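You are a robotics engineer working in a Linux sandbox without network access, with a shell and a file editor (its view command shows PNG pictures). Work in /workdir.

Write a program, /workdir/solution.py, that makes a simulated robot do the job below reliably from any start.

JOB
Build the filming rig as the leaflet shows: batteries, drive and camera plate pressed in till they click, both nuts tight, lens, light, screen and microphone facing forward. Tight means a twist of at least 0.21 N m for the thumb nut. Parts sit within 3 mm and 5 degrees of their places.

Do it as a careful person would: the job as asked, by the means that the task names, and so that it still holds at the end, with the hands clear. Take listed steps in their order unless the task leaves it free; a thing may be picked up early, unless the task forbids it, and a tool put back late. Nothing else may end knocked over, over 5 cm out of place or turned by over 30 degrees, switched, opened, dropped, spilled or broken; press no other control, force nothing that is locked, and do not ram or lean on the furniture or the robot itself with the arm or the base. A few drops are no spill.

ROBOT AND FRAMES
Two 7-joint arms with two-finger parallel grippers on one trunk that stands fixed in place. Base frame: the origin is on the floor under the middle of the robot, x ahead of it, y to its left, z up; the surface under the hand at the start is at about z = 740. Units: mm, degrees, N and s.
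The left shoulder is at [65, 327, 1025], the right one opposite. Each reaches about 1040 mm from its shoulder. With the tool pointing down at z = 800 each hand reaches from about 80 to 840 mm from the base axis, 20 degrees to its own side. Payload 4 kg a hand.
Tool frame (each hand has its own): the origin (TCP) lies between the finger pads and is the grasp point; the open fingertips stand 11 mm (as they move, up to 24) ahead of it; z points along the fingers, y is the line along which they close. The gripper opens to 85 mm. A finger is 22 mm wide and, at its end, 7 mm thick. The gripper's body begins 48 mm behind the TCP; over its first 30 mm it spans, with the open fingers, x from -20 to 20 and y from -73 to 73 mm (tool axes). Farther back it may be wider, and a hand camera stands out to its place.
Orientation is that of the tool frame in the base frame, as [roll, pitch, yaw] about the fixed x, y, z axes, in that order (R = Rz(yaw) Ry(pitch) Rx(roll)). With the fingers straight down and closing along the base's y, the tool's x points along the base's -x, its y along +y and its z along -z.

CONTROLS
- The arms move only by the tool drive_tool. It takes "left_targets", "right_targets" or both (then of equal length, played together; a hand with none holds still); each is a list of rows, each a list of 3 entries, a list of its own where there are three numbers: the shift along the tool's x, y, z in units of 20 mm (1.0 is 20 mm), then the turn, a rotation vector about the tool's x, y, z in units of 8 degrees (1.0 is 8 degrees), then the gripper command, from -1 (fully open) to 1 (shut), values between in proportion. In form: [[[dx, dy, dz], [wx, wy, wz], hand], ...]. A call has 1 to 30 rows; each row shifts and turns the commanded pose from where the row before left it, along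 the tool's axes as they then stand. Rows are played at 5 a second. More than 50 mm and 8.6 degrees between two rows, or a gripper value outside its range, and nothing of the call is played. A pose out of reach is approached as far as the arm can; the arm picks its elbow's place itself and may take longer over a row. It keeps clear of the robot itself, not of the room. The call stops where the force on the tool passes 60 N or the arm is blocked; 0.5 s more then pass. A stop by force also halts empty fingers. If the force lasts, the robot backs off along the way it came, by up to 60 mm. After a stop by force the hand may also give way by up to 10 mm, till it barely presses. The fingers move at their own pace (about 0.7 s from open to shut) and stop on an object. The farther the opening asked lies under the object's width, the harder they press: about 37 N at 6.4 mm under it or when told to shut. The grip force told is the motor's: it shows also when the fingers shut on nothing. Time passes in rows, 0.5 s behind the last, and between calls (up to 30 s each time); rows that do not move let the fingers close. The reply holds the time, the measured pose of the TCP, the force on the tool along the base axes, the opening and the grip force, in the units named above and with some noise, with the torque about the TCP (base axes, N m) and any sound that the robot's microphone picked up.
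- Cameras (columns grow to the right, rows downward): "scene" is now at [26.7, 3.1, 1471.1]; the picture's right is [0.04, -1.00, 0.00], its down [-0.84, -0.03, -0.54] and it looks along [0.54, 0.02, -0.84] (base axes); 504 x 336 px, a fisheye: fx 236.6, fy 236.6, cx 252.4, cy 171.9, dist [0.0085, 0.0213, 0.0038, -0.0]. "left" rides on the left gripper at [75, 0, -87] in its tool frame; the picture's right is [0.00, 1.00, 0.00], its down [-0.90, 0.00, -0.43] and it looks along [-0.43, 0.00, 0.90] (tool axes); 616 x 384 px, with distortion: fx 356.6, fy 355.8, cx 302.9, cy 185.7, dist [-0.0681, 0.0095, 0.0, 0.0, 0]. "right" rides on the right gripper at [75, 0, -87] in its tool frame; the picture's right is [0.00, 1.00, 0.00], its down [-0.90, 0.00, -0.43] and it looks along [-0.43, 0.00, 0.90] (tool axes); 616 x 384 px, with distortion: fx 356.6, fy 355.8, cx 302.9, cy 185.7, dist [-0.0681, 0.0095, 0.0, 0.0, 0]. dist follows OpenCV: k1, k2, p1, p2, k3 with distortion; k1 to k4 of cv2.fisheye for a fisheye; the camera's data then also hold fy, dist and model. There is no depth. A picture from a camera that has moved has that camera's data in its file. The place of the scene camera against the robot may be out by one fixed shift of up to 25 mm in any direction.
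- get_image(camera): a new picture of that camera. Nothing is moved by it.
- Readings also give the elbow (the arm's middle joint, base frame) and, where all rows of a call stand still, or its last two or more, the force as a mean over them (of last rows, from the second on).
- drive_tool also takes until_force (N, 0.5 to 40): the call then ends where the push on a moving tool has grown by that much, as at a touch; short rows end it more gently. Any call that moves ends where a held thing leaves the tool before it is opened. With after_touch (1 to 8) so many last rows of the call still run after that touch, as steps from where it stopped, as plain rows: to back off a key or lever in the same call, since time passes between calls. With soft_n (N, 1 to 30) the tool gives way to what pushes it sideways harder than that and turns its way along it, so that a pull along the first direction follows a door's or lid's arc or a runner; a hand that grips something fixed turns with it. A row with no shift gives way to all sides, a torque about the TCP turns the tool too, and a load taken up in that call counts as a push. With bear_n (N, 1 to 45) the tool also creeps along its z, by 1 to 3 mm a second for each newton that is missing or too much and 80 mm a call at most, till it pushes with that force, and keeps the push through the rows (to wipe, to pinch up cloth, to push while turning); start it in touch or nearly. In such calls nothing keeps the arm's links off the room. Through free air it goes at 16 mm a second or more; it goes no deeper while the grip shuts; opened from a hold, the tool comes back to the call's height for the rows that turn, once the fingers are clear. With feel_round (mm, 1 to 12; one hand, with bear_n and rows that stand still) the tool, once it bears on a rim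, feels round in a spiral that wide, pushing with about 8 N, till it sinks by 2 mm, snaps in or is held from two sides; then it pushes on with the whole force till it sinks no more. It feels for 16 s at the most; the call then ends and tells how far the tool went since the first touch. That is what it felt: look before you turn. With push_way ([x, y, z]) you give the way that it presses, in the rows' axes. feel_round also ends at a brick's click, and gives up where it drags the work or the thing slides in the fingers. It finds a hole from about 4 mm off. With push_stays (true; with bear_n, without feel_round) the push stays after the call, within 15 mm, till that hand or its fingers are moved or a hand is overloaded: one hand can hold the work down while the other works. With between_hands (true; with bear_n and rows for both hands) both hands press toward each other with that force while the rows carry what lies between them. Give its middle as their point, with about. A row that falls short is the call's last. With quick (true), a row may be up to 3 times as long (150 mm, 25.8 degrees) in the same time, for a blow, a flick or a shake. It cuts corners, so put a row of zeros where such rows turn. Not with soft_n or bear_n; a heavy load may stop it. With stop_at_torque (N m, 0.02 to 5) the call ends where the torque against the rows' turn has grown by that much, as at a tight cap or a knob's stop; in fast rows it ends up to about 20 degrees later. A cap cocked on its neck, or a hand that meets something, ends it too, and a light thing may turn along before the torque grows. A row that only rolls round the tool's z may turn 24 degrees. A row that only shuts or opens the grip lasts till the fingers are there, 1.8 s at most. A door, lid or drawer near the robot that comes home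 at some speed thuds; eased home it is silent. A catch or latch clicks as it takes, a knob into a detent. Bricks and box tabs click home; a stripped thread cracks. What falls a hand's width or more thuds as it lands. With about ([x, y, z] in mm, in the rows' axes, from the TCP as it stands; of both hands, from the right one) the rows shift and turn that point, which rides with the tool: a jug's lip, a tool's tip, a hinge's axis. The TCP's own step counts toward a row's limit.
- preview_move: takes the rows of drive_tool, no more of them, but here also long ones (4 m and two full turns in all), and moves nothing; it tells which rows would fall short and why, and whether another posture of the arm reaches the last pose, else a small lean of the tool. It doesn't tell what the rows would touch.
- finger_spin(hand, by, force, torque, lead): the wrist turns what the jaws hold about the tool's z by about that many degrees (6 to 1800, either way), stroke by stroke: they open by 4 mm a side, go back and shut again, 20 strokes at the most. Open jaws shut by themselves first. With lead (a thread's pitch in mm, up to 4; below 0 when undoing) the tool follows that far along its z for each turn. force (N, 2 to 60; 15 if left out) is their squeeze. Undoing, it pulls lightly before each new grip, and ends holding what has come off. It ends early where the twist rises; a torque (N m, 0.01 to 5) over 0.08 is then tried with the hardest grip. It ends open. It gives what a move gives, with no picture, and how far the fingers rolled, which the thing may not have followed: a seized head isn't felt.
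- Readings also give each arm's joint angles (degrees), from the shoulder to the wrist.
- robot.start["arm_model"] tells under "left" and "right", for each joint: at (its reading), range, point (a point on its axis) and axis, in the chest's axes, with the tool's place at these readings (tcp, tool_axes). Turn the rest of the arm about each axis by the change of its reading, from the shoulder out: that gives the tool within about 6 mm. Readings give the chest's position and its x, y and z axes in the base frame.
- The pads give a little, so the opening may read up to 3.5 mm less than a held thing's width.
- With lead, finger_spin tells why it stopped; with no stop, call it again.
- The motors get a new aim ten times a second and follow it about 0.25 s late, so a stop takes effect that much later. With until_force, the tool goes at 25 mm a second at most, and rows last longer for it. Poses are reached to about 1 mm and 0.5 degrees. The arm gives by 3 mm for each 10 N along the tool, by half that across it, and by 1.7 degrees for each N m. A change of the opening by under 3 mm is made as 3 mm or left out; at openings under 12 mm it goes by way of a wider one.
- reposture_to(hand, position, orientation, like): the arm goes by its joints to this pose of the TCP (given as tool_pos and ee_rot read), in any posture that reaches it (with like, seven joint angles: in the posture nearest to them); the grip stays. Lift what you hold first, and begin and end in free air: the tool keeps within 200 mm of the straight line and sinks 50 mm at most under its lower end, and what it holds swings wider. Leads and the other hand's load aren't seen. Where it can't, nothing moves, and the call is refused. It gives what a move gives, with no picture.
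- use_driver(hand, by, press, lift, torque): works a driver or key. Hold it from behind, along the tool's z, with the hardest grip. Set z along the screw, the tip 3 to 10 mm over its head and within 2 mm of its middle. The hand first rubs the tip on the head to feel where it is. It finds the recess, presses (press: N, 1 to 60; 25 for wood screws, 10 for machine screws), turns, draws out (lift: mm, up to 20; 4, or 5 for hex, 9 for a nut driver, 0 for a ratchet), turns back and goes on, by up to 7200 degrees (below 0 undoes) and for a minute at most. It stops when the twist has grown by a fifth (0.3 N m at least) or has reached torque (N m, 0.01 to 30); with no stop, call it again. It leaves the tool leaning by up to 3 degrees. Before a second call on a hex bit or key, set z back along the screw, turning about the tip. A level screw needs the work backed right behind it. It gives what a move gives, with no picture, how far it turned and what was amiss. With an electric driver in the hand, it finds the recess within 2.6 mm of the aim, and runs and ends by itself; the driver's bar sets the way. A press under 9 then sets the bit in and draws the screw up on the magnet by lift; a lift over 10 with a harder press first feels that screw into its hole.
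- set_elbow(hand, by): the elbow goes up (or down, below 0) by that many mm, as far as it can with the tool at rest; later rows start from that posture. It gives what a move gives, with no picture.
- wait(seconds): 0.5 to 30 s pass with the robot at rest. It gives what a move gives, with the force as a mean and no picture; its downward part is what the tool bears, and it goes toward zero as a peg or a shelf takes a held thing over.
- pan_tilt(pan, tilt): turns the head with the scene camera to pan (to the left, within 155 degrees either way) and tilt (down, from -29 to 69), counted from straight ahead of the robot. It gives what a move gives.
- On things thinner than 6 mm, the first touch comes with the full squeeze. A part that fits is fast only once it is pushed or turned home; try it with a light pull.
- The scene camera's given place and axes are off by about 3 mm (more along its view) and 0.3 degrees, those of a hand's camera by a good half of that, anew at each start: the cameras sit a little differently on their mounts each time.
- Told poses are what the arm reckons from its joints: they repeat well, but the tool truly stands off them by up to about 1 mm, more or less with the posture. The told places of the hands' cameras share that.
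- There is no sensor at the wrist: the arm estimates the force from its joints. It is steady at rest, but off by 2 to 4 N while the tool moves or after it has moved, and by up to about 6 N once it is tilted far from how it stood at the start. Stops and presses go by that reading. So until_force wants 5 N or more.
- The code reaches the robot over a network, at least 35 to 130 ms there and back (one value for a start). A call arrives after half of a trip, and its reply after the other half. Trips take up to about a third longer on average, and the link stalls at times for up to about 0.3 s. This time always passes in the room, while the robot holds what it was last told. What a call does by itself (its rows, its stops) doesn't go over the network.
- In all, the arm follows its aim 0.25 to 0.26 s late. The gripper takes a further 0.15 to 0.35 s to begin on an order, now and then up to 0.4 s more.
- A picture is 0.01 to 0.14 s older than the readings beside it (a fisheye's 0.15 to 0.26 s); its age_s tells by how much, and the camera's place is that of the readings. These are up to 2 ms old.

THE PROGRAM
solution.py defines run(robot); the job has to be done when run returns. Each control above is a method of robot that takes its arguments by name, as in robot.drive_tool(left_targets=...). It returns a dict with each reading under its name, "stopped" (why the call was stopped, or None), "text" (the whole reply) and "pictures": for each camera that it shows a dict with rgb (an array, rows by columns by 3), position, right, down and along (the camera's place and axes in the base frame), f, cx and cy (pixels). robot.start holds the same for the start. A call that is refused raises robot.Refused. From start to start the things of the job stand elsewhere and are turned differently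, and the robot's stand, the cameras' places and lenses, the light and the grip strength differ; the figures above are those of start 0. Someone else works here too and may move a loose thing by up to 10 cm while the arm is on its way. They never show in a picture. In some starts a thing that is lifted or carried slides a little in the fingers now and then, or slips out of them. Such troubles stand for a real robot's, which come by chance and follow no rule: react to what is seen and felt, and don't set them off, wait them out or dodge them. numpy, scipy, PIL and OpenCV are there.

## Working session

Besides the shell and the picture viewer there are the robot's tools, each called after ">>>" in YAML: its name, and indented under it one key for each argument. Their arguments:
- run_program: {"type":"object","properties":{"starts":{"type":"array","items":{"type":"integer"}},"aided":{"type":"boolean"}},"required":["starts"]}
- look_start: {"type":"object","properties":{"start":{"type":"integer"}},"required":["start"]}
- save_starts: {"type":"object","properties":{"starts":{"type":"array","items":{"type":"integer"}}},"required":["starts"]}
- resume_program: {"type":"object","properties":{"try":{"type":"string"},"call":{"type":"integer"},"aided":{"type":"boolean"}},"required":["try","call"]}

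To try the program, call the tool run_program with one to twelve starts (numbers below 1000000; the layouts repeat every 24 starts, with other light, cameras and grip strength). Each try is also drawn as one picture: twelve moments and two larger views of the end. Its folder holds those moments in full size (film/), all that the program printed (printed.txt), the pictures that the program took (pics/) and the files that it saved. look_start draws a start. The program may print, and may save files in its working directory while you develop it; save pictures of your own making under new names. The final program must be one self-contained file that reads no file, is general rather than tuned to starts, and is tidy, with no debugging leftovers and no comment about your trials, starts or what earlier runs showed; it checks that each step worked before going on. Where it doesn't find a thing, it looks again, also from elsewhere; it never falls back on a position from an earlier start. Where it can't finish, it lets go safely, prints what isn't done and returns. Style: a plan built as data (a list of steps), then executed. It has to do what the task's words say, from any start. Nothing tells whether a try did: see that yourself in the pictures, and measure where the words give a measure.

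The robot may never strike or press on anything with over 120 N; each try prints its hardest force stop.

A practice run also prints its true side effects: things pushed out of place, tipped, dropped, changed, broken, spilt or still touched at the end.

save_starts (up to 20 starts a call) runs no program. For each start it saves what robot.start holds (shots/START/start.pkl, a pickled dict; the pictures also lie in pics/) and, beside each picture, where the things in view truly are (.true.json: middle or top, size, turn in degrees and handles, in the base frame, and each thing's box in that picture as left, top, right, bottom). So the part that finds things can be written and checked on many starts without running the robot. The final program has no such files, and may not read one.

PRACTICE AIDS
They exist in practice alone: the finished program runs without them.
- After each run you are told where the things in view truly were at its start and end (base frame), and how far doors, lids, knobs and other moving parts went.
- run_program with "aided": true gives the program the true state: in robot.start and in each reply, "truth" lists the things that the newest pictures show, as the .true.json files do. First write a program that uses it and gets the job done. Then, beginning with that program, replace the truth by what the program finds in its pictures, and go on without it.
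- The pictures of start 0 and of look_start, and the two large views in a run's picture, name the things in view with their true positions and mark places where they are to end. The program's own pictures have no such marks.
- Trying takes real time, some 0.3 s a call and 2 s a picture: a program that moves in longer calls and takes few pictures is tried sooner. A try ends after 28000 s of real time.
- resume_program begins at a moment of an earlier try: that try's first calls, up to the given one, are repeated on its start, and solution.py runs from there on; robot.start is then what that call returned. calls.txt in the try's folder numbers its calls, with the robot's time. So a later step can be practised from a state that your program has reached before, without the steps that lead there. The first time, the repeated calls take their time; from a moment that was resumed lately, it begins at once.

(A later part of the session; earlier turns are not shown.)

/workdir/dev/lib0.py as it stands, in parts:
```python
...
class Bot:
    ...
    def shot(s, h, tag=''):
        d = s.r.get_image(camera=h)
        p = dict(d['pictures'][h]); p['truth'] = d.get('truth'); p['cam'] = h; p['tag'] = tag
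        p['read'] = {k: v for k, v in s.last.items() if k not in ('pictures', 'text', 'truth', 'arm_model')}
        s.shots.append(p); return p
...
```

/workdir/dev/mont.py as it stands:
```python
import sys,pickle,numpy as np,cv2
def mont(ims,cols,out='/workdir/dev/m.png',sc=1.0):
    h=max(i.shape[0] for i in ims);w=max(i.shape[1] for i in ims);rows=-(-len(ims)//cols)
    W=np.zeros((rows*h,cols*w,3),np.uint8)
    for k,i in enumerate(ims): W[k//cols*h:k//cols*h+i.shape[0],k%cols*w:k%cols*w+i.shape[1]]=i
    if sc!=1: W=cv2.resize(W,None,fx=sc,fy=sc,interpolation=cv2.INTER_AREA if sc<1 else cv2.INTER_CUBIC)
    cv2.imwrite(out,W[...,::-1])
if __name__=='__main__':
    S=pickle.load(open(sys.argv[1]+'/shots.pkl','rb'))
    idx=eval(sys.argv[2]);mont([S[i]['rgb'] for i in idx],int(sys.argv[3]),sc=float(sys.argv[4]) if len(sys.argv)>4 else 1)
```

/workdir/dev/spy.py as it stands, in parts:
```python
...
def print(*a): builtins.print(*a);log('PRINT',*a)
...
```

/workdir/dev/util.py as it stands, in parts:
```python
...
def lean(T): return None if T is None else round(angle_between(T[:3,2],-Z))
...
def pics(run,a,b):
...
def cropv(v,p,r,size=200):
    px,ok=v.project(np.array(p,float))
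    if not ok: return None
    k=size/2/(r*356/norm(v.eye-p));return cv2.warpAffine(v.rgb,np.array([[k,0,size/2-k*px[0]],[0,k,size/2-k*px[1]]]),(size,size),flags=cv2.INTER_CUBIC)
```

View /workdir/runs/027_start220/film.png

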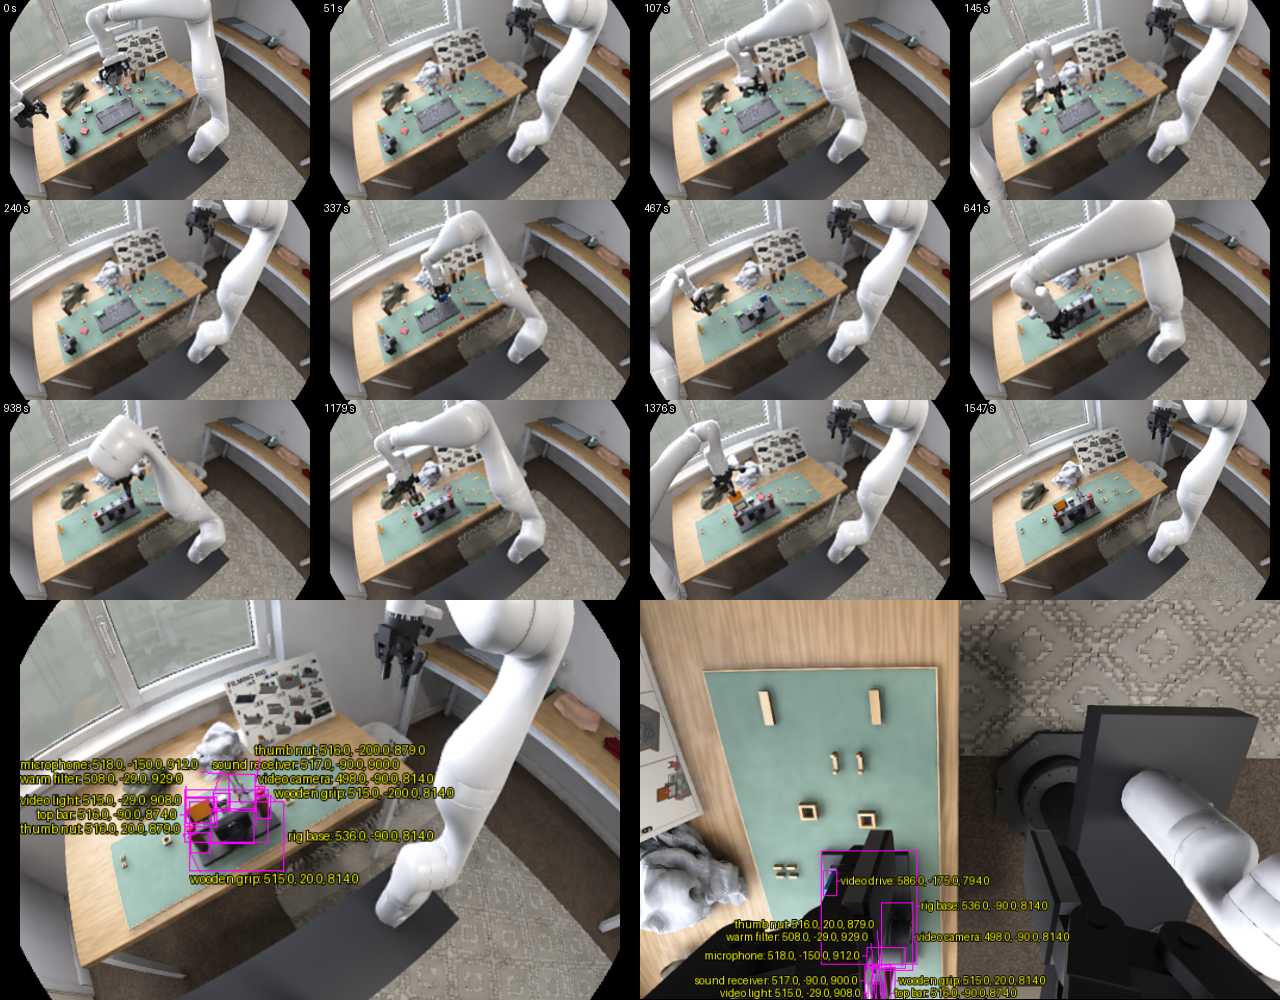

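>>> run_program:
  starts: [228,229,230,231,232,233,234,235,236,237,238,239]

```text
start 228: the program ran to its end; ended at 1403 s after 646 calls; force stops 0; side effects: none; picture: runs/028_start228/film.png
truly, at the start (base frame, mm): rig base middle [551.0, -64.0, 814.0], turned -92.0 degrees; wooden grip middle [719.0, 243.0, 798.0], turned -36.0 degrees; wooden grip middle [675.0, -395.0, 798.0], turned 85.0 degrees; video camera middle [462.0, 350.0, 784.0], turned -143.0 degrees; top bar middle [557.0, -537.0, 755.0], turned -179.0 degrees; video light middle [716.0, -304.0, 784.0], turned -124.0 degrees; warm filter middle [635.0, 306.0, 779.0], turned 1.0 degrees; sound receiver middle [588.0, 152.0, 776.0], turned -66.0 degrees; microphone cradle middle [412.0, -206.0, 770.0], turned -20.0 degrees; microphone middle [513.0, -383.0, 761.0], turned -171.0 degrees; rig battery middle [719.0, 29.0, 761.0], turned -38.0 degrees; thumb nut middle [423.0, -124.0, 755.0], turned 10.0 degrees; rig battery middle [726.0, 115.0, 761.0], turned 27.0 degrees; thumb nut middle [449.0, -369.0, 755.0], turned 92.0 degrees; video drive middle [690.0, -173.0, 778.0], turned 1.0 degrees; camera plate middle [414.0, 138.0, 758.0], turned 113.0 degrees
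truly, at the end (base frame, mm): rig base middle [551.0, -64.0, 814.0], turned -92.0 degrees; wooden grip middle [535.0, 47.0, 814.0], turned 172.0 degrees; wooden grip middle [527.0, -173.0, 814.0], turned -97.0 degrees; video camera middle [513.0, -62.0, 814.0], turned -93.0 degrees; top bar middle [531.0, -63.0, 874.0], turned -92.0 degrees; video light middle [532.0, -3.0, 908.0], turned -92.0 degrees; warm filter middle [525.0, -3.0, 929.0], turned -92.0 degrees; sound receiver middle [531.0, -63.0, 900.0], turned -92.0 degrees; microphone middle [528.0, -123.0, 912.0], turned -92.0 degrees; rig battery middle [597.0, -51.0, 777.0], turned -93.0 degrees; thumb nut middle [535.0, 47.0, 879.0], turned 27.0 degrees; thumb nut middle [526.0, -173.0, 879.0], turned 179.0 degrees
The rig is built.

start 229: the program ran to its end; ended at 1584 s after 724 calls; force stops 0; side effects: none; picture: runs/028_start229/film.png
truly, at the start (base frame, mm): rig base middle [487.0, 18.0, 814.0], turned -90.0 degrees; wooden grip middle [621.0, 211.0, 798.0], turned 143.0 degrees; wooden grip middle [494.0, -500.0, 790.0], turned -149.0 degrees; video camera middle [392.0, 339.0, 784.0], turned -9.0 degrees; top bar middle [525.0, -368.0, 766.0], turned 0.0 degrees; video light middle [632.0, -208.0, 784.0], turned 28.0 degrees; warm filter middle [589.0, 407.0, 779.0], turned 0.0 degrees; sound receiver middle [683.0, 176.0, 776.0], turned 105.0 degrees; microphone cradle middle [358.0, 61.0, 770.0], turned -131.0 degrees; microphone middle [365.0, -228.0, 761.0], turned 22.0 degrees; rig battery middle [650.0, 308.0, 761.0], turned 77.0 degrees; thumb nut middle [497.0, 315.0, 755.0], turned 25.0 degrees; rig battery middle [600.0, 25.0, 761.0], turned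 -96.0 degrees; thumb nut middle [614.0, -141.0, 755.0], turned 172.0 degrees; video drive middle [637.0, -73.0, 778.0], turned 0.0 degrees; camera plate middle [367.0, 238.0, 758.0], turned -118.0 degrees
truly, at the end (base frame, mm): rig base middle [488.0, 18.0, 814.0], turned -91.0 degrees; wooden grip middle [469.0, 128.0, 814.0], turned 172.0 degrees; wooden grip middle [466.0, -92.0, 814.0], turned -165.0 degrees; video camera middle [450.0, 18.0, 814.0], turned -90.0 degrees; top bar middle [468.0, 19.0, 874.0], turned 89.0 degrees; video light middle [468.0, 78.0, 908.0], turned -91.0 degrees; warm filter middle [461.0, 79.0, 929.0], turned -91.0 degrees; sound receiver middle [468.0, 18.0, 900.0], turned -91.0 degrees; microphone cradle middle [467.0, -41.0, 894.0], turned 89.0 degrees; microphone middle [468.0, -41.0, 912.0], turned -91.0 degrees; rig battery middle [535.0, 112.0, 777.0], turned -90.0 degrees; thumb nut middle [469.0, 128.0, 879.0], turned 75.0 degrees; rig battery middle [534.0, 32.0, 777.0], turned -91.0 degrees; thumb nut middle [466.0, -92.0, 879.0], turned -168.0 degrees
tighten the right thumb nut: stopped in row 5 (right hand): the held thing left the tool; the commanded pose is now the measured one
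The rig is built.

start 230: the program ran to its end; ended at 1445 s after 681 calls; force stops 0; side effects: none; picture: runs/028_start230/film.png
truly, at the start (base frame, mm): rig base middle [585.0, -90.0, 814.0], turned -90.0 degrees; wooden grip middle [756.0, 154.0, 798.0], turned -24.0 degrees; wooden grip middle [744.0, -263.0, 798.0], turned -33.0 degrees; video camera middle [558.0, 299.0, 784.0], turned 92.0 degrees; top bar middle [625.0, -475.0, 766.0], turned 0.0 degrees; video light middle [779.0, -415.0, 784.0], turned 28.0 degrees; warm filter middle [685.0, 300.0, 779.0], turned 0.0 degrees; sound receiver middle [633.0, 108.0, 776.0], turned -25.0 degrees; microphone cradle middle [472.0, -233.0, 770.0], turned 156.0 degrees; microphone middle [572.0, -343.0, 761.0], turned -89.0 degrees; rig battery middle [697.0, 235.0, 761.0], turned -96.0 degrees; thumb nut middle [528.0, 115.0, 755.0], turned 38.0 degrees; rig battery middle [770.0, -77.0, 761.0], turned 46.0 degrees; thumb nut middle [445.0, -351.0, 752.0], turned 179.0 degrees; video drive middle [735.0, -180.0, 778.0], turned 0.0 degrees; camera plate middle [460.0, 206.0, 758.0], turned 37.0 degrees
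truly, at the end (base frame, mm): rig base middle [586.0, -90.0, 814.0], turned -90.0 degrees; wooden grip middle [566.0, 21.0, 814.0], turned -54.0 degrees; wooden grip middle [566.0, -199.0, 814.0], turned 117.0 degrees; video camera middle [549.0, -90.0, 814.0], turned -90.0 degrees; top bar middle [566.0, -89.0, 874.0], turned 90.0 degrees; video light middle [565.0, -29.0, 908.0], turned -90.0 degrees; warm filter middle [558.0, -29.0, 929.0], turned -90.0 degrees; sound receiver middle [566.0, -89.0, 900.0], turned -90.0 degrees; microphone middle [566.0, -148.0, 912.0], turned -90.0 degrees; thumb nut middle [566.0, 20.0, 879.0], turned 102.0 degrees; rig battery middle [632.0, -75.0, 777.0], turned 90.0 degrees; thumb nut middle [566.0, -200.0, 879.0], turned 101.0 degrees; video drive middle [636.0, -175.0, 794.0], turned -90.0 degrees
The rig is built.

start 231: the program ran to its end; ended at 1590 s after 755 calls; force stops 0; side effects: none; picture: runs/028_start231/film.png
truly, at the start (base frame, mm): rig base middle [554.0, -73.0, 814.0], turned 92.0 degrees; wooden grip middle [752.0, 159.0, 798.0], turned 95.0 degrees; wooden grip middle [792.0, -317.0, 798.0], turned -164.0 degrees; video camera middle [528.0, 216.0, 784.0], turned 11.0 degrees; top bar middle [635.0, -483.0, 766.0], turned 1.0 degrees; video light middle [716.0, -359.0, 784.0], turned -64.0 degrees; warm filter middle [688.0, 292.0, 779.0], turned 1.0 degrees; sound receiver middle [790.0, 107.0, 776.0], turned 24.0 degrees; microphone cradle middle [472.0, -410.0, 770.0], turned 45.0 degrees; microphone middle [605.0, -398.0, 766.0], turned -89.0 degrees; rig battery middle [767.0, 250.0, 761.0], turned 48.0 degrees; thumb nut middle [487.0, 306.0, 755.0],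 turned 121.0 degrees; rig battery middle [672.0, -2.0, 761.0], turned 60.0 degrees; thumb nut middle [465.0, -339.0, 755.0], turned 59.0 degrees; video drive middle [743.0, -187.0, 778.0], turned 1.0 degrees; camera plate middle [461.0, 113.0, 758.0], turned 112.0 degrees
truly, at the end (base frame, mm): rig base middle [554.0, -73.0, 814.0], turned 91.0 degrees; wooden grip middle [572.0, 37.0, 814.0], turned 50.0 degrees; wooden grip middle [577.0, -182.0, 814.0], turned -43.0 degrees; video camera middle [593.0, -71.0, 814.0], turned 91.0 degrees; top bar middle [574.0, -73.0, 874.0], turned 91.0 degrees; video light middle [577.0, -133.0, 908.0], turned 92.0 degrees; warm filter middle [584.0, -133.0, 929.0], turned -88.0 degrees; sound receiver middle [575.0, -73.0, 900.0], turned 91.0 degrees; microphone cradle middle [573.0, -13.0, 894.0], turned 91.0 degrees; microphone middle [573.0, -12.0, 912.0], turned 92.0 degrees; rig battery middle [508.0, -89.0, 777.0], turned -89.0 degrees; thumb nut middle [571.0, 38.0, 879.0], turned -175.0 degrees; rig battery middle [510.0, -169.0, 777.0], turned -88.0 degrees; thumb nut middle [577.0, -182.0, 879.0], turned 120.0 degrees; video drive middle [502.0, 11.0, 794.0], turned 92.0 degrees
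tighten the right thumb nut: the fingers did not close on the thumb nut
The rig is built.

start 232: the program ran to its end; ended at 1703 s after 801 calls; force stops 0; side effects: none; picture: runs/028_start232/film.png
truly, at the start (base frame, mm): rig base middle [535.0, -90.0, 814.0], turned -90.0 degrees; wooden grip middle [649.0, 180.0, 798.0], turned 140.0 degrees; wooden grip middle [742.0, -437.0, 798.0], turned -118.0 degrees; video camera middle [485.0, 259.0, 784.0], turned 36.0 degrees; top bar middle [602.0, -535.0, 758.0], turned -57.0 degrees; video light middle [635.0, -280.0, 784.0], turned 75.0 degrees; warm filter middle [635.0, 300.0, 779.0], turned 0.0 degrees; sound receiver middle [595.0, 157.0, 776.0], turned -179.0 degrees; microphone cradle middle [448.0, -465.0, 770.0], turned 120.0 degrees; microphone middle [546.0, -390.0, 766.0], turned -90.0 degrees; rig battery middle [723.0, -130.0, 761.0], turned -20.0 degrees; thumb nut middle [406.0, -28.0, 755.0], turned -104.0 degrees; rig battery middle [708.0, 61.0, 761.0], turned 62.0 degrees; thumb nut middle [398.0, -376.0, 752.0], turned 30.0 degrees; video drive middle [685.0, -180.0, 778.0], turned 0.0 degrees; camera plate middle [530.0, 101.0, 758.0], turned -179.0 degrees
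truly, at the end (base frame, mm): rig base middle [535.0, -90.0, 814.0], turned -90.0 degrees; wooden grip middle [516.0, 20.0, 814.0], turned 123.0 degrees; wooden grip middle [516.0, -200.0, 814.0], turned -33.0 degrees; video camera middle [498.0, -90.0, 814.0], turned -90.0 degrees; top bar middle [515.0, -90.0, 874.0], turned 90.0 degrees; video light middle [514.0, -30.0, 908.0], turned -90.0 degrees; warm filter middle [507.0, -29.0, 929.0], turned -90.0 degrees; sound receiver middle [515.0, -89.0, 900.0], turned -90.0 degrees; microphone middle [516.0, -149.0, 912.0], turned -90.0 degrees; rig battery middle [581.0, -75.0, 777.0], turned 90.0 degrees; thumb nut middle [515.0, 20.0, 879.0], turned -74.0 degrees; thumb nut middle [515.0, -200.0, 879.0], turned 139.0 degrees; video drive middle [585.0, -175.0, 794.0], turned -90.0 degrees
lay the top bar on: stopped in row 4 (right hand): the held thing left the tool; the commanded pose is now the measured one
lay the top bar on: stopped in row 4 (right hand): the held thing left the tool; the commanded pose is now the measured one
The rig is built.

start 233: the program ran to its end; ended at 1484 s after 713 calls; force stops 0; side effects: none; picture: runs/028_start233/film.png
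truly, at the start (base frame, mm): rig base middle [435.0, -40.0, 814.0], turned -90.0 degrees; wooden grip middle [584.0, 303.0, 798.0], turned -35.0 degrees; wooden grip middle [554.0, -335.0, 798.0], turned 62.0 degrees; video camera middle [430.0, 349.0, 784.0], turned 79.0 degrees; top bar middle [475.0, -425.0, 766.0], turned 0.0 degrees; video light middle [617.0, -284.0, 784.0], turned -88.0 degrees; warm filter middle [535.0, 350.0, 779.0], turned 0.0 degrees; sound receiver middle [591.0, 50.0, 776.0], turned -130.0 degrees; microphone cradle middle [313.0, -59.0, 770.0], turned 76.0 degrees; microphone middle [381.0, -339.0, 761.0], turned -125.0 degrees; rig battery middle [593.0, 155.0, 761.0], turned -27.0 degrees; thumb nut middle [306.0, 155.0, 755.0], turned -114.0 degrees; rig battery middle [599.0, -50.0, 761.0], turned -145.0 degrees; thumb nut middle [330.0, -139.0, 755.0], turned 73.0 degrees; video drive middle [585.0, -130.0, 778.0], turned 0.0 degrees; camera plate middle [461.0, 223.0, 758.0], turned 146.0 degrees
truly, at the end (base frame, mm): rig base middle [435.0, -40.0, 814.0], turned -90.0 degrees; wooden grip middle [415.0, 70.0, 814.0], turned 39.0 degrees; wooden grip middle [415.0, -150.0, 814.0], turned 92.0 degrees; video camera middle [397.0, -39.0, 814.0], turned -90.0 degrees; top bar middle [415.0, -39.0, 874.0], turned 90.0 degrees; video light middle [414.0, 21.0, 908.0], turned -91.0 degrees; warm filter middle [407.0, 21.0, 929.0], turned -91.0 degrees; sound receiver middle [415.0, -39.0, 900.0], turned -90.0 degrees; microphone cradle middle [415.0, -99.0, 894.0], turned -90.0 degrees; microphone middle [415.0, -99.0, 912.0], turned -90.0 degrees; rig battery middle [481.0, 55.0, 777.0], turned 90.0 degrees; thumb nut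 middle [415.0, 70.0, 879.0], turned -64.0 degrees; rig battery middle [481.0, -25.0, 777.0], turned -90.0 degrees; thumb nut middle [415.0, -150.0, 879.0], turned -106.0 degrees; video drive middle [485.0, -125.0, 794.0], turned 90.0 degrees
stand the receiver in its shoe: stopped in row 7 (left hand): the held thing left the tool; the commanded pose is now the measured one
The rig is built.

start 234: the program ran to its end; ended at 1685 s after 804 calls; force stops 0; side effects: none; picture: runs/028_start234/film.png
truly, at the start (base frame, mm): rig base middle [481.0, 67.0, 814.0], turned -89.0 degrees; wooden grip middle [675.0, 387.0, 798.0], turned -98.0 degrees; wooden grip middle [602.0, -215.0, 798.0], turned 2.0 degrees; video camera middle [410.0, 458.0, 784.0], turned 91.0 degrees; top bar middle [466.0, -358.0, 763.0], turned 2.0 degrees; video light middle [627.0, -112.0, 784.0], turned 90.0 degrees; warm filter middle [571.0, 460.0, 779.0], turned 1.0 degrees; sound receiver middle [595.0, 366.0, 776.0], turned -96.0 degrees; microphone cradle middle [403.0, -164.0, 770.0], turned 3.0 degrees; microphone middle [499.0, -232.0, 766.0], turned -89.0 degrees; rig battery middle [674.0, 303.0, 761.0], turned -112.0 degrees; thumb nut middle [419.0, 237.0, 755.0], turned 27.0 degrees; rig battery middle [685.0, -71.0, 761.0], turned -93.0 degrees; thumb nut middle [344.0, 196.0, 754.0], turned 63.0 degrees; video drive middle [633.0, -19.0, 778.0], turned 1.0 degrees; camera plate middle [457.0, 319.0, 758.0], turned -112.0 degrees
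truly, at the end (base frame, mm): rig base middle [481.0, 67.0, 814.0], turned -89.0 degrees; wooden grip middle [459.0, 176.0, 814.0], turned 159.0 degrees; wooden grip middle [464.0, -43.0, 814.0], turned -72.0 degrees; video camera middle [444.0, 66.0, 814.0], turned -88.0 degrees; top bar middle [462.0, 67.0, 874.0], turned -89.0 degrees; video light middle [459.0, 127.0, 908.0], turned -89.0 degrees; warm filter middle [452.0, 127.0, 929.0], turned -89.0 degrees; sound receiver middle [462.0, 67.0, 900.0], turned -89.0 degrees; microphone cradle middle [463.0, 7.0, 894.0], turned 91.0 degrees; microphone middle [464.0, 7.0, 912.0], turned -88.0 degrees; rig battery middle [525.0, 163.0, 777.0], turned -88.0 degrees; thumb nut middle [459.0, 177.0, 879.0], turned 13.0 degrees; rig battery middle [527.0, 83.0, 777.0], turned 91.0 degrees; thumb nut middle [464.0, -43.0, 879.0], turned 149.0 degrees; video drive middle [533.0, -16.0, 794.0], turned 91.0 degrees
press in the right battery: stopped in row 4 (right hand): the held thing left the tool; the commanded pose is now the measured one
press in the camera plate: the fingers met something beside the camera plate
The rig is built.

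start 235: the program ran to its end; ended at 1576 s after 749 calls; force stops 0; side effects: none; picture: runs/028_start235/film.png
truly, at the start (base frame, mm): rig base middle [585.0, -80.0, 814.0], turned -90.0 degrees; wooden grip middle [773.0, 225.0, 798.0], turned 84.0 degrees; wooden grip middle [728.0, -335.0, 798.0], turned -44.0 degrees; video camera middle [574.0, 273.0, 784.0], turned -111.0 degrees; top bar middle [628.0, -512.0, 761.0], turned -139.0 degrees; video light middle [725.0, -252.0, 784.0], turned 133.0 degrees; warm filter middle [684.0, 311.0, 779.0], turned 0.0 degrees; sound receiver middle [688.0, 176.0, 776.0], turned 178.0 degrees; microphone cradle middle [462.0, -230.0, 770.0], turned 176.0 degrees; microphone middle [597.0, -380.0, 766.0], turned -90.0 degrees; rig battery middle [711.0, -29.0, 761.0], turned 14.0 degrees; thumb nut middle [485.0, 166.0, 755.0], turned -59.0 degrees; rig battery middle [706.0, -97.0, 761.0], turned 162.0 degrees; thumb nut middle [445.0, 18.0, 752.0], turned -163.0 degrees; video drive middle [736.0, -169.0, 778.0], turned 0.0 degrees; camera plate middle [568.0, 110.0, 758.0], turned 118.0 degrees
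truly, at the end (base frame, mm): rig base middle [586.0, -80.0, 814.0], turned -90.0 degrees; wooden grip middle [566.0, 29.0, 814.0], turned -37.0 degrees; wooden grip middle [566.0, -190.0, 814.0], turned -29.0 degrees; video camera middle [547.0, -80.0, 814.0], turned -90.0 degrees; top bar middle [566.0, -80.0, 874.0], turned -90.0 degrees; video light middle [565.0, -20.0, 908.0], turned -90.0 degrees; warm filter middle [558.0, -21.0, 929.0], turned 90.0 degrees; sound receiver middle [566.0, -80.0, 900.0], turned -90.0 degrees; microphone cradle middle [566.0, -140.0, 894.0], turned -90.0 degrees; microphone middle [566.0, -140.0, 912.0], turned -90.0 degrees; rig battery middle [631.0, 15.0, 777.0], turned 90.0 degrees; thumb nut middle [565.0, 30.0, 879.0], turned 0.0 degrees; thumb nut middle [566.0, -190.0, 879.0], turned -61.0 degrees; video drive middle [636.0, -165.0, 794.0], turned -89.0 degrees
press in the right battery: the fingers did not close on the battery
The rig is built.

start 236: the program ran to its end; ended at 1531 s after 731 calls; force stops 0; side effects: none; picture: runs/028_start236/film.png
truly, at the start (base frame, mm): rig base middle [380.0, -28.0, 814.0], turned -91.0 degrees; wooden grip middle [585.0, 0.0, 798.0], turned -139.0 degrees; wooden grip middle [552.0, -373.0, 798.0], turned 96.0 degrees; video camera middle [358.0, 323.0, 784.0], turned -97.0 degrees; top bar middle [448.0, -475.0, 759.0], turned -12.0 degrees; video light middle [573.0, -264.0, 784.0], turned -120.0 degrees; warm filter middle [484.0, 360.0, 779.0], turned -1.0 degrees; sound receiver middle [537.0, 226.0, 776.0], turned -113.0 degrees; microphone cradle middle [389.0, -211.0, 770.0], turned -81.0 degrees; microphone middle [288.0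, -340.0, 761.0], turned -78.0 degrees; rig battery middle [461.0, 272.0, 761.0], turned 53.0 degrees; thumb nut middle [267.0, 276.0, 755.0], turned -140.0 degrees; rig battery middle [531.0, 76.0, 761.0], turned 165.0 degrees; thumb nut middle [258.0, -16.0, 755.0], turned 48.0 degrees; video drive middle [529.0, -120.0, 778.0], turned -1.0 degrees; camera plate middle [384.0, 220.0, 758.0], turned 33.0 degrees
truly, at the end (base frame, mm): rig base middle [381.0, -29.0, 814.0], turned -91.0 degrees; wooden grip middle [362.0, 81.0, 814.0], turned -20.0 degrees; wooden grip middle [360.0, -139.0, 814.0], turned -117.0 degrees; video camera middle [343.0, -29.0, 814.0], turned -91.0 degrees; top bar middle [361.0, -29.0, 874.0], turned 89.0 degrees; video light middle [361.0, 31.0, 908.0], turned -91.0 degrees; warm filter middle [354.0, 31.0, 929.0], turned -91.0 degrees; sound receiver middle [362.0, -29.0, 900.0], turned -91.0 degrees; microphone cradle middle [361.0, -89.0, 894.0], turned -91.0 degrees; microphone middle [361.0, -89.0, 912.0], turned -91.0 degrees; rig battery middle [428.0, 66.0, 777.0], turned -90.0 degrees; thumb nut middle [362.0, 81.0, 879.0], turned -38.0 degrees; rig battery middle [427.0, -14.0, 777.0], turned 89.0 degrees; thumb nut middle [359.0, -139.0, 879.0], turned -34.0 degrees; video drive middle [430.0, -114.0, 794.0], turned 89.0 degrees
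tighten the right thumb nut: stopped in row 5 (right hand): the held thing left the tool; the commanded pose is now the measured one
The rig is built.

start 237: the program ran to its end; ended at 3121 s after 1691 calls; force stops 0; side effects: none; picture: runs/028_start237/film.png
truly, at the start (base frame, mm): rig base middle [413.0, -124.0, 814.0], turned 59.0 degrees; wooden grip middle [619.0, -14.0, 798.0], turned -43.0 degrees; wooden grip middle [639.0, -316.0, 798.0], turned -61.0 degrees; video camera middle [332.0, 293.0, 784.0], turned -107.0 degrees; top bar middle [419.0, -515.0, 766.0], turned -167.0 degrees; video light middle [589.0, -378.0, 784.0], turned -87.0 degrees; warm filter middle [531.0, 275.0, 779.0], turned 1.0 degrees; sound receiver middle [516.0, 135.0, 776.0], turned -44.0 degrees; microphone cradle middle [459.0, -333.0, 770.0], turned -40.0 degrees; microphone middle [452.0, -416.0, 766.0], turned -89.0 degrees; rig battery middle [608.0, 95.0, 761.0], turned -25.0 degrees; thumb nut middle [358.0, 119.0, 755.0], turned 104.0 degrees; rig battery middle [591.0, -102.0, 761.0], turned 74.0 degrees; thumb nut middle [343.0, -393.0, 755.0], turned 38.0 degrees; video drive middle [588.0, -204.0, 778.0], turned 1.0 degrees; camera plate middle [438.0, 104.0, 758.0], turned 9.0 degrees
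truly, at the end (base frame, mm): rig base middle [413.0, -124.0, 814.0], turned 59.0 degrees; wooden grip middle [488.0, -40.0, 814.0], turned 135.0 degrees; wooden grip middle [373.0, -228.0, 814.0], turned 88.0 degrees; video camera middle [445.0, -144.0, 814.0], turned 58.0 degrees; top bar middle [431.0, -133.0, 874.0], turned -121.0 degrees; video light middle [589.0, -378.0, 784.0], turned -87.0 degrees; warm filter middle [531.0, 275.0, 779.0], turned 1.0 degrees; sound receiver middle [516.0, 135.0, 776.0], turned -44.0 degrees; microphone cradle middle [459.0, -333.0, 770.0], turned -40.0 degrees; microphone middle [452.0, -416.0, 766.0], turned -89.0 degrees; rig battery middle [366.0, -112.0, 777.0], turned -121.0 degrees; thumb nut middle [446.0, 117.0, 755.0], turned 3.0 degrees; rig battery middle [324.0, -181.0, 777.0], turned -121.0 degrees; thumb nut middle [373.0, -228.0, 879.0], turned 175.0 degrees; video drive middle [415.0, -25.0, 794.0], turned 59.0 degrees
slide the right grip on: stopped in row 5 (right hand): the held thing left the tool; the commanded pose is now the measured one
tighten the right thumb nut: stopped in row 6 (left hand): the held thing left the tool; the commanded pose is now the measured one
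tighten the right thumb nut: the nut has not caught its thread
tighten the right thumb nut: the nut has not caught its thread
tighten the right thumb nut: the nut has not caught its thread
tighten the right thumb nut: the nut has not caught its thread
tighten the right thumb nut: the nut has not caught its thread
tighten the right thumb nut: the nut has not caught its thread
tighten the right thumb nut: the nut has not caught its thread
tighten the right thumb nut: the nut has not caught its thread
tighten the right thumb nut: the nut has not caught its thread
tighten the right thumb nut: the nut has not caught its thread
tighten the right thumb nut: the nut has not caught its thread
tighten the right thumb nut: the nut has not caught its thread
tighten the right thumb nut: the nut has not caught its thread
tighten the right thumb nut: the nut has not caught its thread
tighten the right thumb nut: stopped (left hand): the held thing left the tool; the commanded pose is now the measured one
Not done: tighten the right thumb nut; stand the light in its shoe; stand the receiver in its shoe; stand the cradle in its shoe; slide the filter into the light; lay the microphone in its cradle

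start 238: the program ran to its end; ended at 1497 s after 678 calls; force stops 0; side effects: none; picture: runs/028_start238/film.png
truly, at the start (base frame, mm): rig base middle [485.0, 10.0, 814.0], turned -90.0 degrees; wooden grip middle [666.0, 355.0, 798.0], turned 127.0 degrees; wooden grip middle [579.0, -290.0, 798.0], turned -20.0 degrees; video camera middle [424.0, 435.0, 784.0], turned 138.0 degrees; top bar middle [525.0, -375.0, 766.0], turned 0.0 degrees; video light middle [667.0, -240.0, 784.0], turned 173.0 degrees; warm filter middle [585.0, 400.0, 779.0], turned 0.0 degrees; sound receiver middle [588.0, 290.0, 776.0], turned -179.0 degrees; microphone cradle middle [550.0, -451.0, 757.0], turned 174.0 degrees; microphone middle [484.0, -226.0, 761.0], turned 138.0 degrees; rig battery middle [635.0, 167.0, 761.0], turned -27.0 degrees; thumb nut middle [346.0, -21.0, 752.0], turned 5.0 degrees; rig battery middle [605.0, 48.0, 761.0], turned 44.0 degrees; thumb nut middle [389.0, -167.0, 755.0], turned 30.0 degrees; video drive middle [635.0, -80.0, 778.0], turned 0.0 degrees; camera plate middle [460.0, 307.0, 758.0], turned 58.0 degrees
truly, at the end (base frame, mm): rig base middle [485.0, 10.0, 814.0], turned -90.0 degrees; wooden grip middle [465.0, 120.0, 814.0], turned 17.0 degrees; wooden grip middle [465.0, -100.0, 814.0], turned 26.0 degrees; video camera middle [448.0, 11.0, 814.0], turned -90.0 degrees; top bar middle [465.0, 11.0, 874.0], turned 90.0 degrees; video light middle [464.0, 71.0, 908.0], turned -90.0 degrees; warm filter middle [457.0, 70.0, 929.0], turned -90.0 degrees; sound receiver middle [465.0, 11.0, 900.0], turned -90.0 degrees; microphone cradle middle [465.0, -49.0, 894.0], turned 90.0 degrees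; microphone middle [466.0, -49.0, 912.0], turned -90.0 degrees; rig battery middle [531.0, 105.0, 777.0], turned 90.0 degrees; thumb nut middle [465.0, 120.0, 879.0], turned 61.0 degrees; rig battery middle [531.0, 25.0, 777.0], turned -90.0 degrees; thumb nut middle [465.0, -100.0, 879.0], turned 133.0 degrees; video drive middle [535.0, -75.0, 794.0], turned 90.0 degrees
The rig is built.

start 239: the program ran to its end; ended at 1416 s after 664 calls; force stops 0; side effects: none; picture: runs/028_start239/film.png
truly, at the start (base frame, mm): rig base middle [591.0, 44.0, 814.0], turned -91.0 degrees; wooden grip middle [796.0, 95.0, 798.0], turned 98.0 degrees; wooden grip middle [761.0, -151.0, 798.0], turned 133.0 degrees; video camera middle [505.0, 424.0, 784.0], turned 46.0 degrees; top bar middle [634.0, -389.0, 761.0], turned 150.0 degrees; video light middle [772.0, -246.0, 784.0], turned 107.0 degrees; warm filter middle [695.0, 432.0, 779.0], turned -1.0 degrees; sound receiver middle [740.0, 391.0, 776.0], turned -31.0 degrees; microphone cradle middle [633.0, -132.0, 770.0], turned -99.0 degrees; microphone middle [599.0, -257.0, 766.0], turned -91.0 degrees; rig battery middle [772.0, 38.0, 761.0], turned -179.0 degrees; thumb nut middle [454.0, 300.0, 752.0], turned 111.0 degrees; rig battery middle [651.0, 379.0, 761.0], turned -81.0 degrees; thumb nut middle [475.0, 136.0, 755.0], turned 95.0 degrees; video drive middle [740.0, -48.0, 778.0], turned -1.0 degrees; camera plate middle [467.0, 198.0, 758.0], turned 10.0 degrees
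truly, at the end (base frame, mm): rig base middle [591.0, 43.0, 814.0], turned -91.0 degrees; wooden grip middle [570.0, -67.0, 814.0], turned 11.0 degrees; wooden grip middle [572.0, 153.0, 814.0], turned 148.0 degrees; video camera middle [553.0, 43.0, 814.0], turned -91.0 degrees; top bar middle [572.0, 43.0, 874.0], turned -91.0 degrees; video light middle [572.0, 103.0, 908.0], turned -90.0 degrees; warm filter middle [564.0, 103.0, 929.0], turned 90.0 degrees; sound receiver middle [572.0, 43.0, 900.0], turned -91.0 degrees; microphone cradle middle [571.0, -17.0, 894.0], turned -91.0 degrees; microphone middle [571.0, -17.0, 912.0], turned -90.0 degrees; thumb nut middle [570.0, -66.0, 879.0], turned -130.0 degrees; rig battery middle [638.0, 138.0, 777.0], turned -90.0 degrees; thumb nut middle [573.0, 154.0, 879.0], turned -39.0 degrees; video drive middle [640.0, -42.0, 794.0], turned -91.0 degrees
The rig is built.
```

```bash
cd /workdir; cd runs/028_start237; ls | head -20; ls pics | wc -l; wc -l calls.txt; grep -n "finger_spin" calls.txt | cut -c1-150; sed -n 1,3p calls.txt | cut -c1-250
```

```text
calls.txt
film
film.png
pics
printed.txt
solution.py
832
1691 calls.txt
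446:446 799.7 s finger_spin
451:451 866.0 s finger_spin
456:456 929.5 s finger_spin
462:462 954.5 s finger_spin
466:466 968.4 s finger_spin
1 1.3 s drive_tool
2 12.6 s reposture_to
3 23.3 s reposture_to
```

View /workdir/runs/028_start237/film.png

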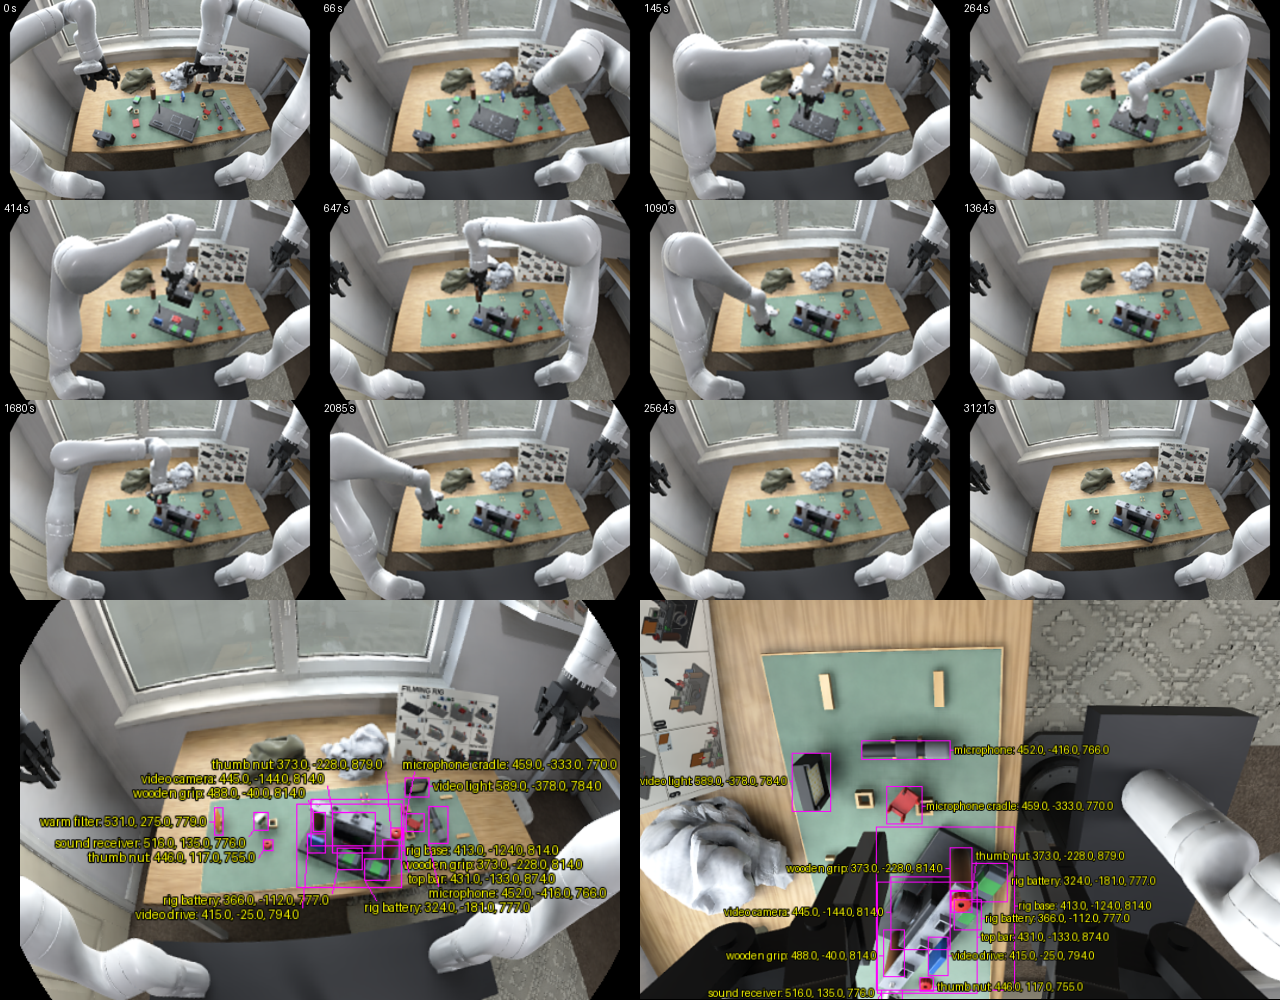

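```bash
cd /workdir/runs/028_start237; awk '$1>=470 && $1<=680' calls.txt | awk '{printf "%s:%s ", $1, substr($4,1,3)}' | sed 's/dri/d/g; s/rep/R/g; s/get/G/g'; echo; cd ../../dev; cat > t.py <<'EOF'
from util import *
V=pics('028_start237',470,760)
for v in V:
    if v.tool[2,3]<1000: print(v.shot,v.tool[:3,3].round(1),lean(v.tool))
EOF
python3 t.py
```

```text
470:d 471:d 472:G 473:d 474:d 475:G 476:R 477:d 478:R 479:d 480:G 481:d 482:d 483:d 484:G 485:d 486:d 487:d 488:d 489:G 490:d 491:d 492:d 493:d 494:d 495:R 496:d 497:G 498:d 499:G 500:R 501:d 502:G 503:R 504:d 505:G 506:R 507:d 508:G 509:R 510:d 511:G 512:R 513:d 514:G 515:R 516:d 517:G 518:R 519:R 520:d 521:G 522:R 523:d 524:G 525:R 526:d 527:G 528:R 529:d 530:G 531:R 532:d 533:G 534:R 535:d 536:G 537:R 538:d 539:R 540:d 541:G 542:d 543:d 544:d 545:G 546:d 547:d 548:d 549:d 550:G 551:d 552:d 553:R 554:d 555:G 556:d 557:d 558:G 559:d 560:d 561:d 562:d 563:d 564:d 565:d 566:d 567:R 568:d 569:G 570:d 571:d 572:d 573:d 574:d 575:R 576:d 577:G 578:d 579:G 580:R 581:d 582:G 583:R 584:d 585:G 586:R 587:d 588:G 589:R 590:d 591:G 592:R 593:d 594:G 595:R 596:d 597:G 598:R 599:R 600:d 601:G 602:R 603:d 604:G 605:R 606:d 607:G 608:R 609:d 610:G 611:R 612:d 613:G 614:R 615:d 616:G 617:R 618:d 619:R 620:d 621:G 622:d 623:d 624:d 625:G 626:d 627:d 628:d 629:d 630:G 631:d 632:d 633:R 634:d 635:G 636:d 637:d 638:G 639:d 640:d 641:d 642:d 643:d 644:d 645:R 646:d 647:G 648:R 649:d 650:G 651:d 652:d 653:d 654:d 655:d 656:R 657:d 658:G 659:d 660:G 661:R 662:d 663:G 664:R 665:d 666:G 667:R 668:d 669:G 670:R 671:d 672:G 673:R 674:d 675:G 676:R 677:d 678:G 679:R 680:R 
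{'cam': 'right', 'n': 473} [ 342.3 -393.   774.6] 0
{'cam': 'right', 'n': 478} [ 372.9 -228.3  959.9] 0
{'cam': 'right', 'n': 481} [ 373.1 -227.3  927.6] 0
{'cam': 'right', 'n': 491} [ 372.5 -227.7  903.8] 1
{'cam': 'right', 'n': 497} [ 371.5 -228.   902.1] 1
{'cam': 'right', 'n': 503} [ 372.4 -228.2  900.5] 0
{'cam': 'right', 'n': 509} [ 372.3 -228.   900.3] 0
{'cam': 'right', 'n': 513} [ 372.2 -228.   900. ] 0
{'cam': 'right', 'n': 517} [ 372.2 -227.5  959.7] 0
{'cam': 'right', 'n': 520} [ 337.5 -253.   961.5] 5
{'cam': 'left', 'n': 526} [322.6  59.9 958. ] 0
{'cam': 'left', 'n': 530} [357.2 120.  837.7] 0
{'cam': 'left', 'n': 535} [356.5 120.3 772.4] 0
{'cam': 'left', 'n': 588} [329.1 100.6 957.6] 0
{'cam': 'left', 'n': 592} [378.4 149.8 837.2] 0
{'cam': 'left', 'n': 598} [378.3 149.2 771.9] 0
{'cam': 'left', 'n': 603} [486.6 -39.4 958.1] 0
{'cam': 'left', 'n': 606} [486.  -39.8 924.6] 0
{'cam': 'left', 'n': 617} [448.9  74.7 957.7] 0
{'cam': 'left', 'n': 671} [431.3   8.  957.9] 0
{'cam': 'left', 'n': 675} [450.   75.6 837.5] 0
{'cam': 'left', 'n': 680} [448.9  75.1 772.3] 0
{'cam': 'left', 'n': 685} [485.8 -39.3 958.2] 0
{'cam': 'left', 'n': 688} [486.2 -40.5 925.4] 0
{'cam': 'left', 'n': 697} [448.5  73.9 957.4] 0
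{'cam': 'left', 'n': 700} [446.4  75.6 958.1] 1
{'cam': 'left', 'n': 754} [411.9  15.8 957.8] 0
{'cam': 'left', 'n': 758} [447.1  76.1 837.3] 0
```

```bash
cd /workdir/dev; cat > t.py <<'EOF'
from util import *
V={v.shot['n']:v for v in pics('028_start237',465,760)}
print(sorted(V)[:6])
A=[cropv(V[n],p,24,300) for n,p in ((530,(358,119,757)),(535,(358,119,757)),(592,(378,149,757)),(598,(378,149,757)))]
B=[cv2.resize(V[n].rgb[60:384,108:508],(400,324)) for n in (481,606,688)]
cv2.imwrite('m.png',np.vstack([np.hstack(A),np.hstack(B)])[...,::-1])
EOF
python3 t.py
```

```text
[468, 473, 478, 481, 491, 497]
```

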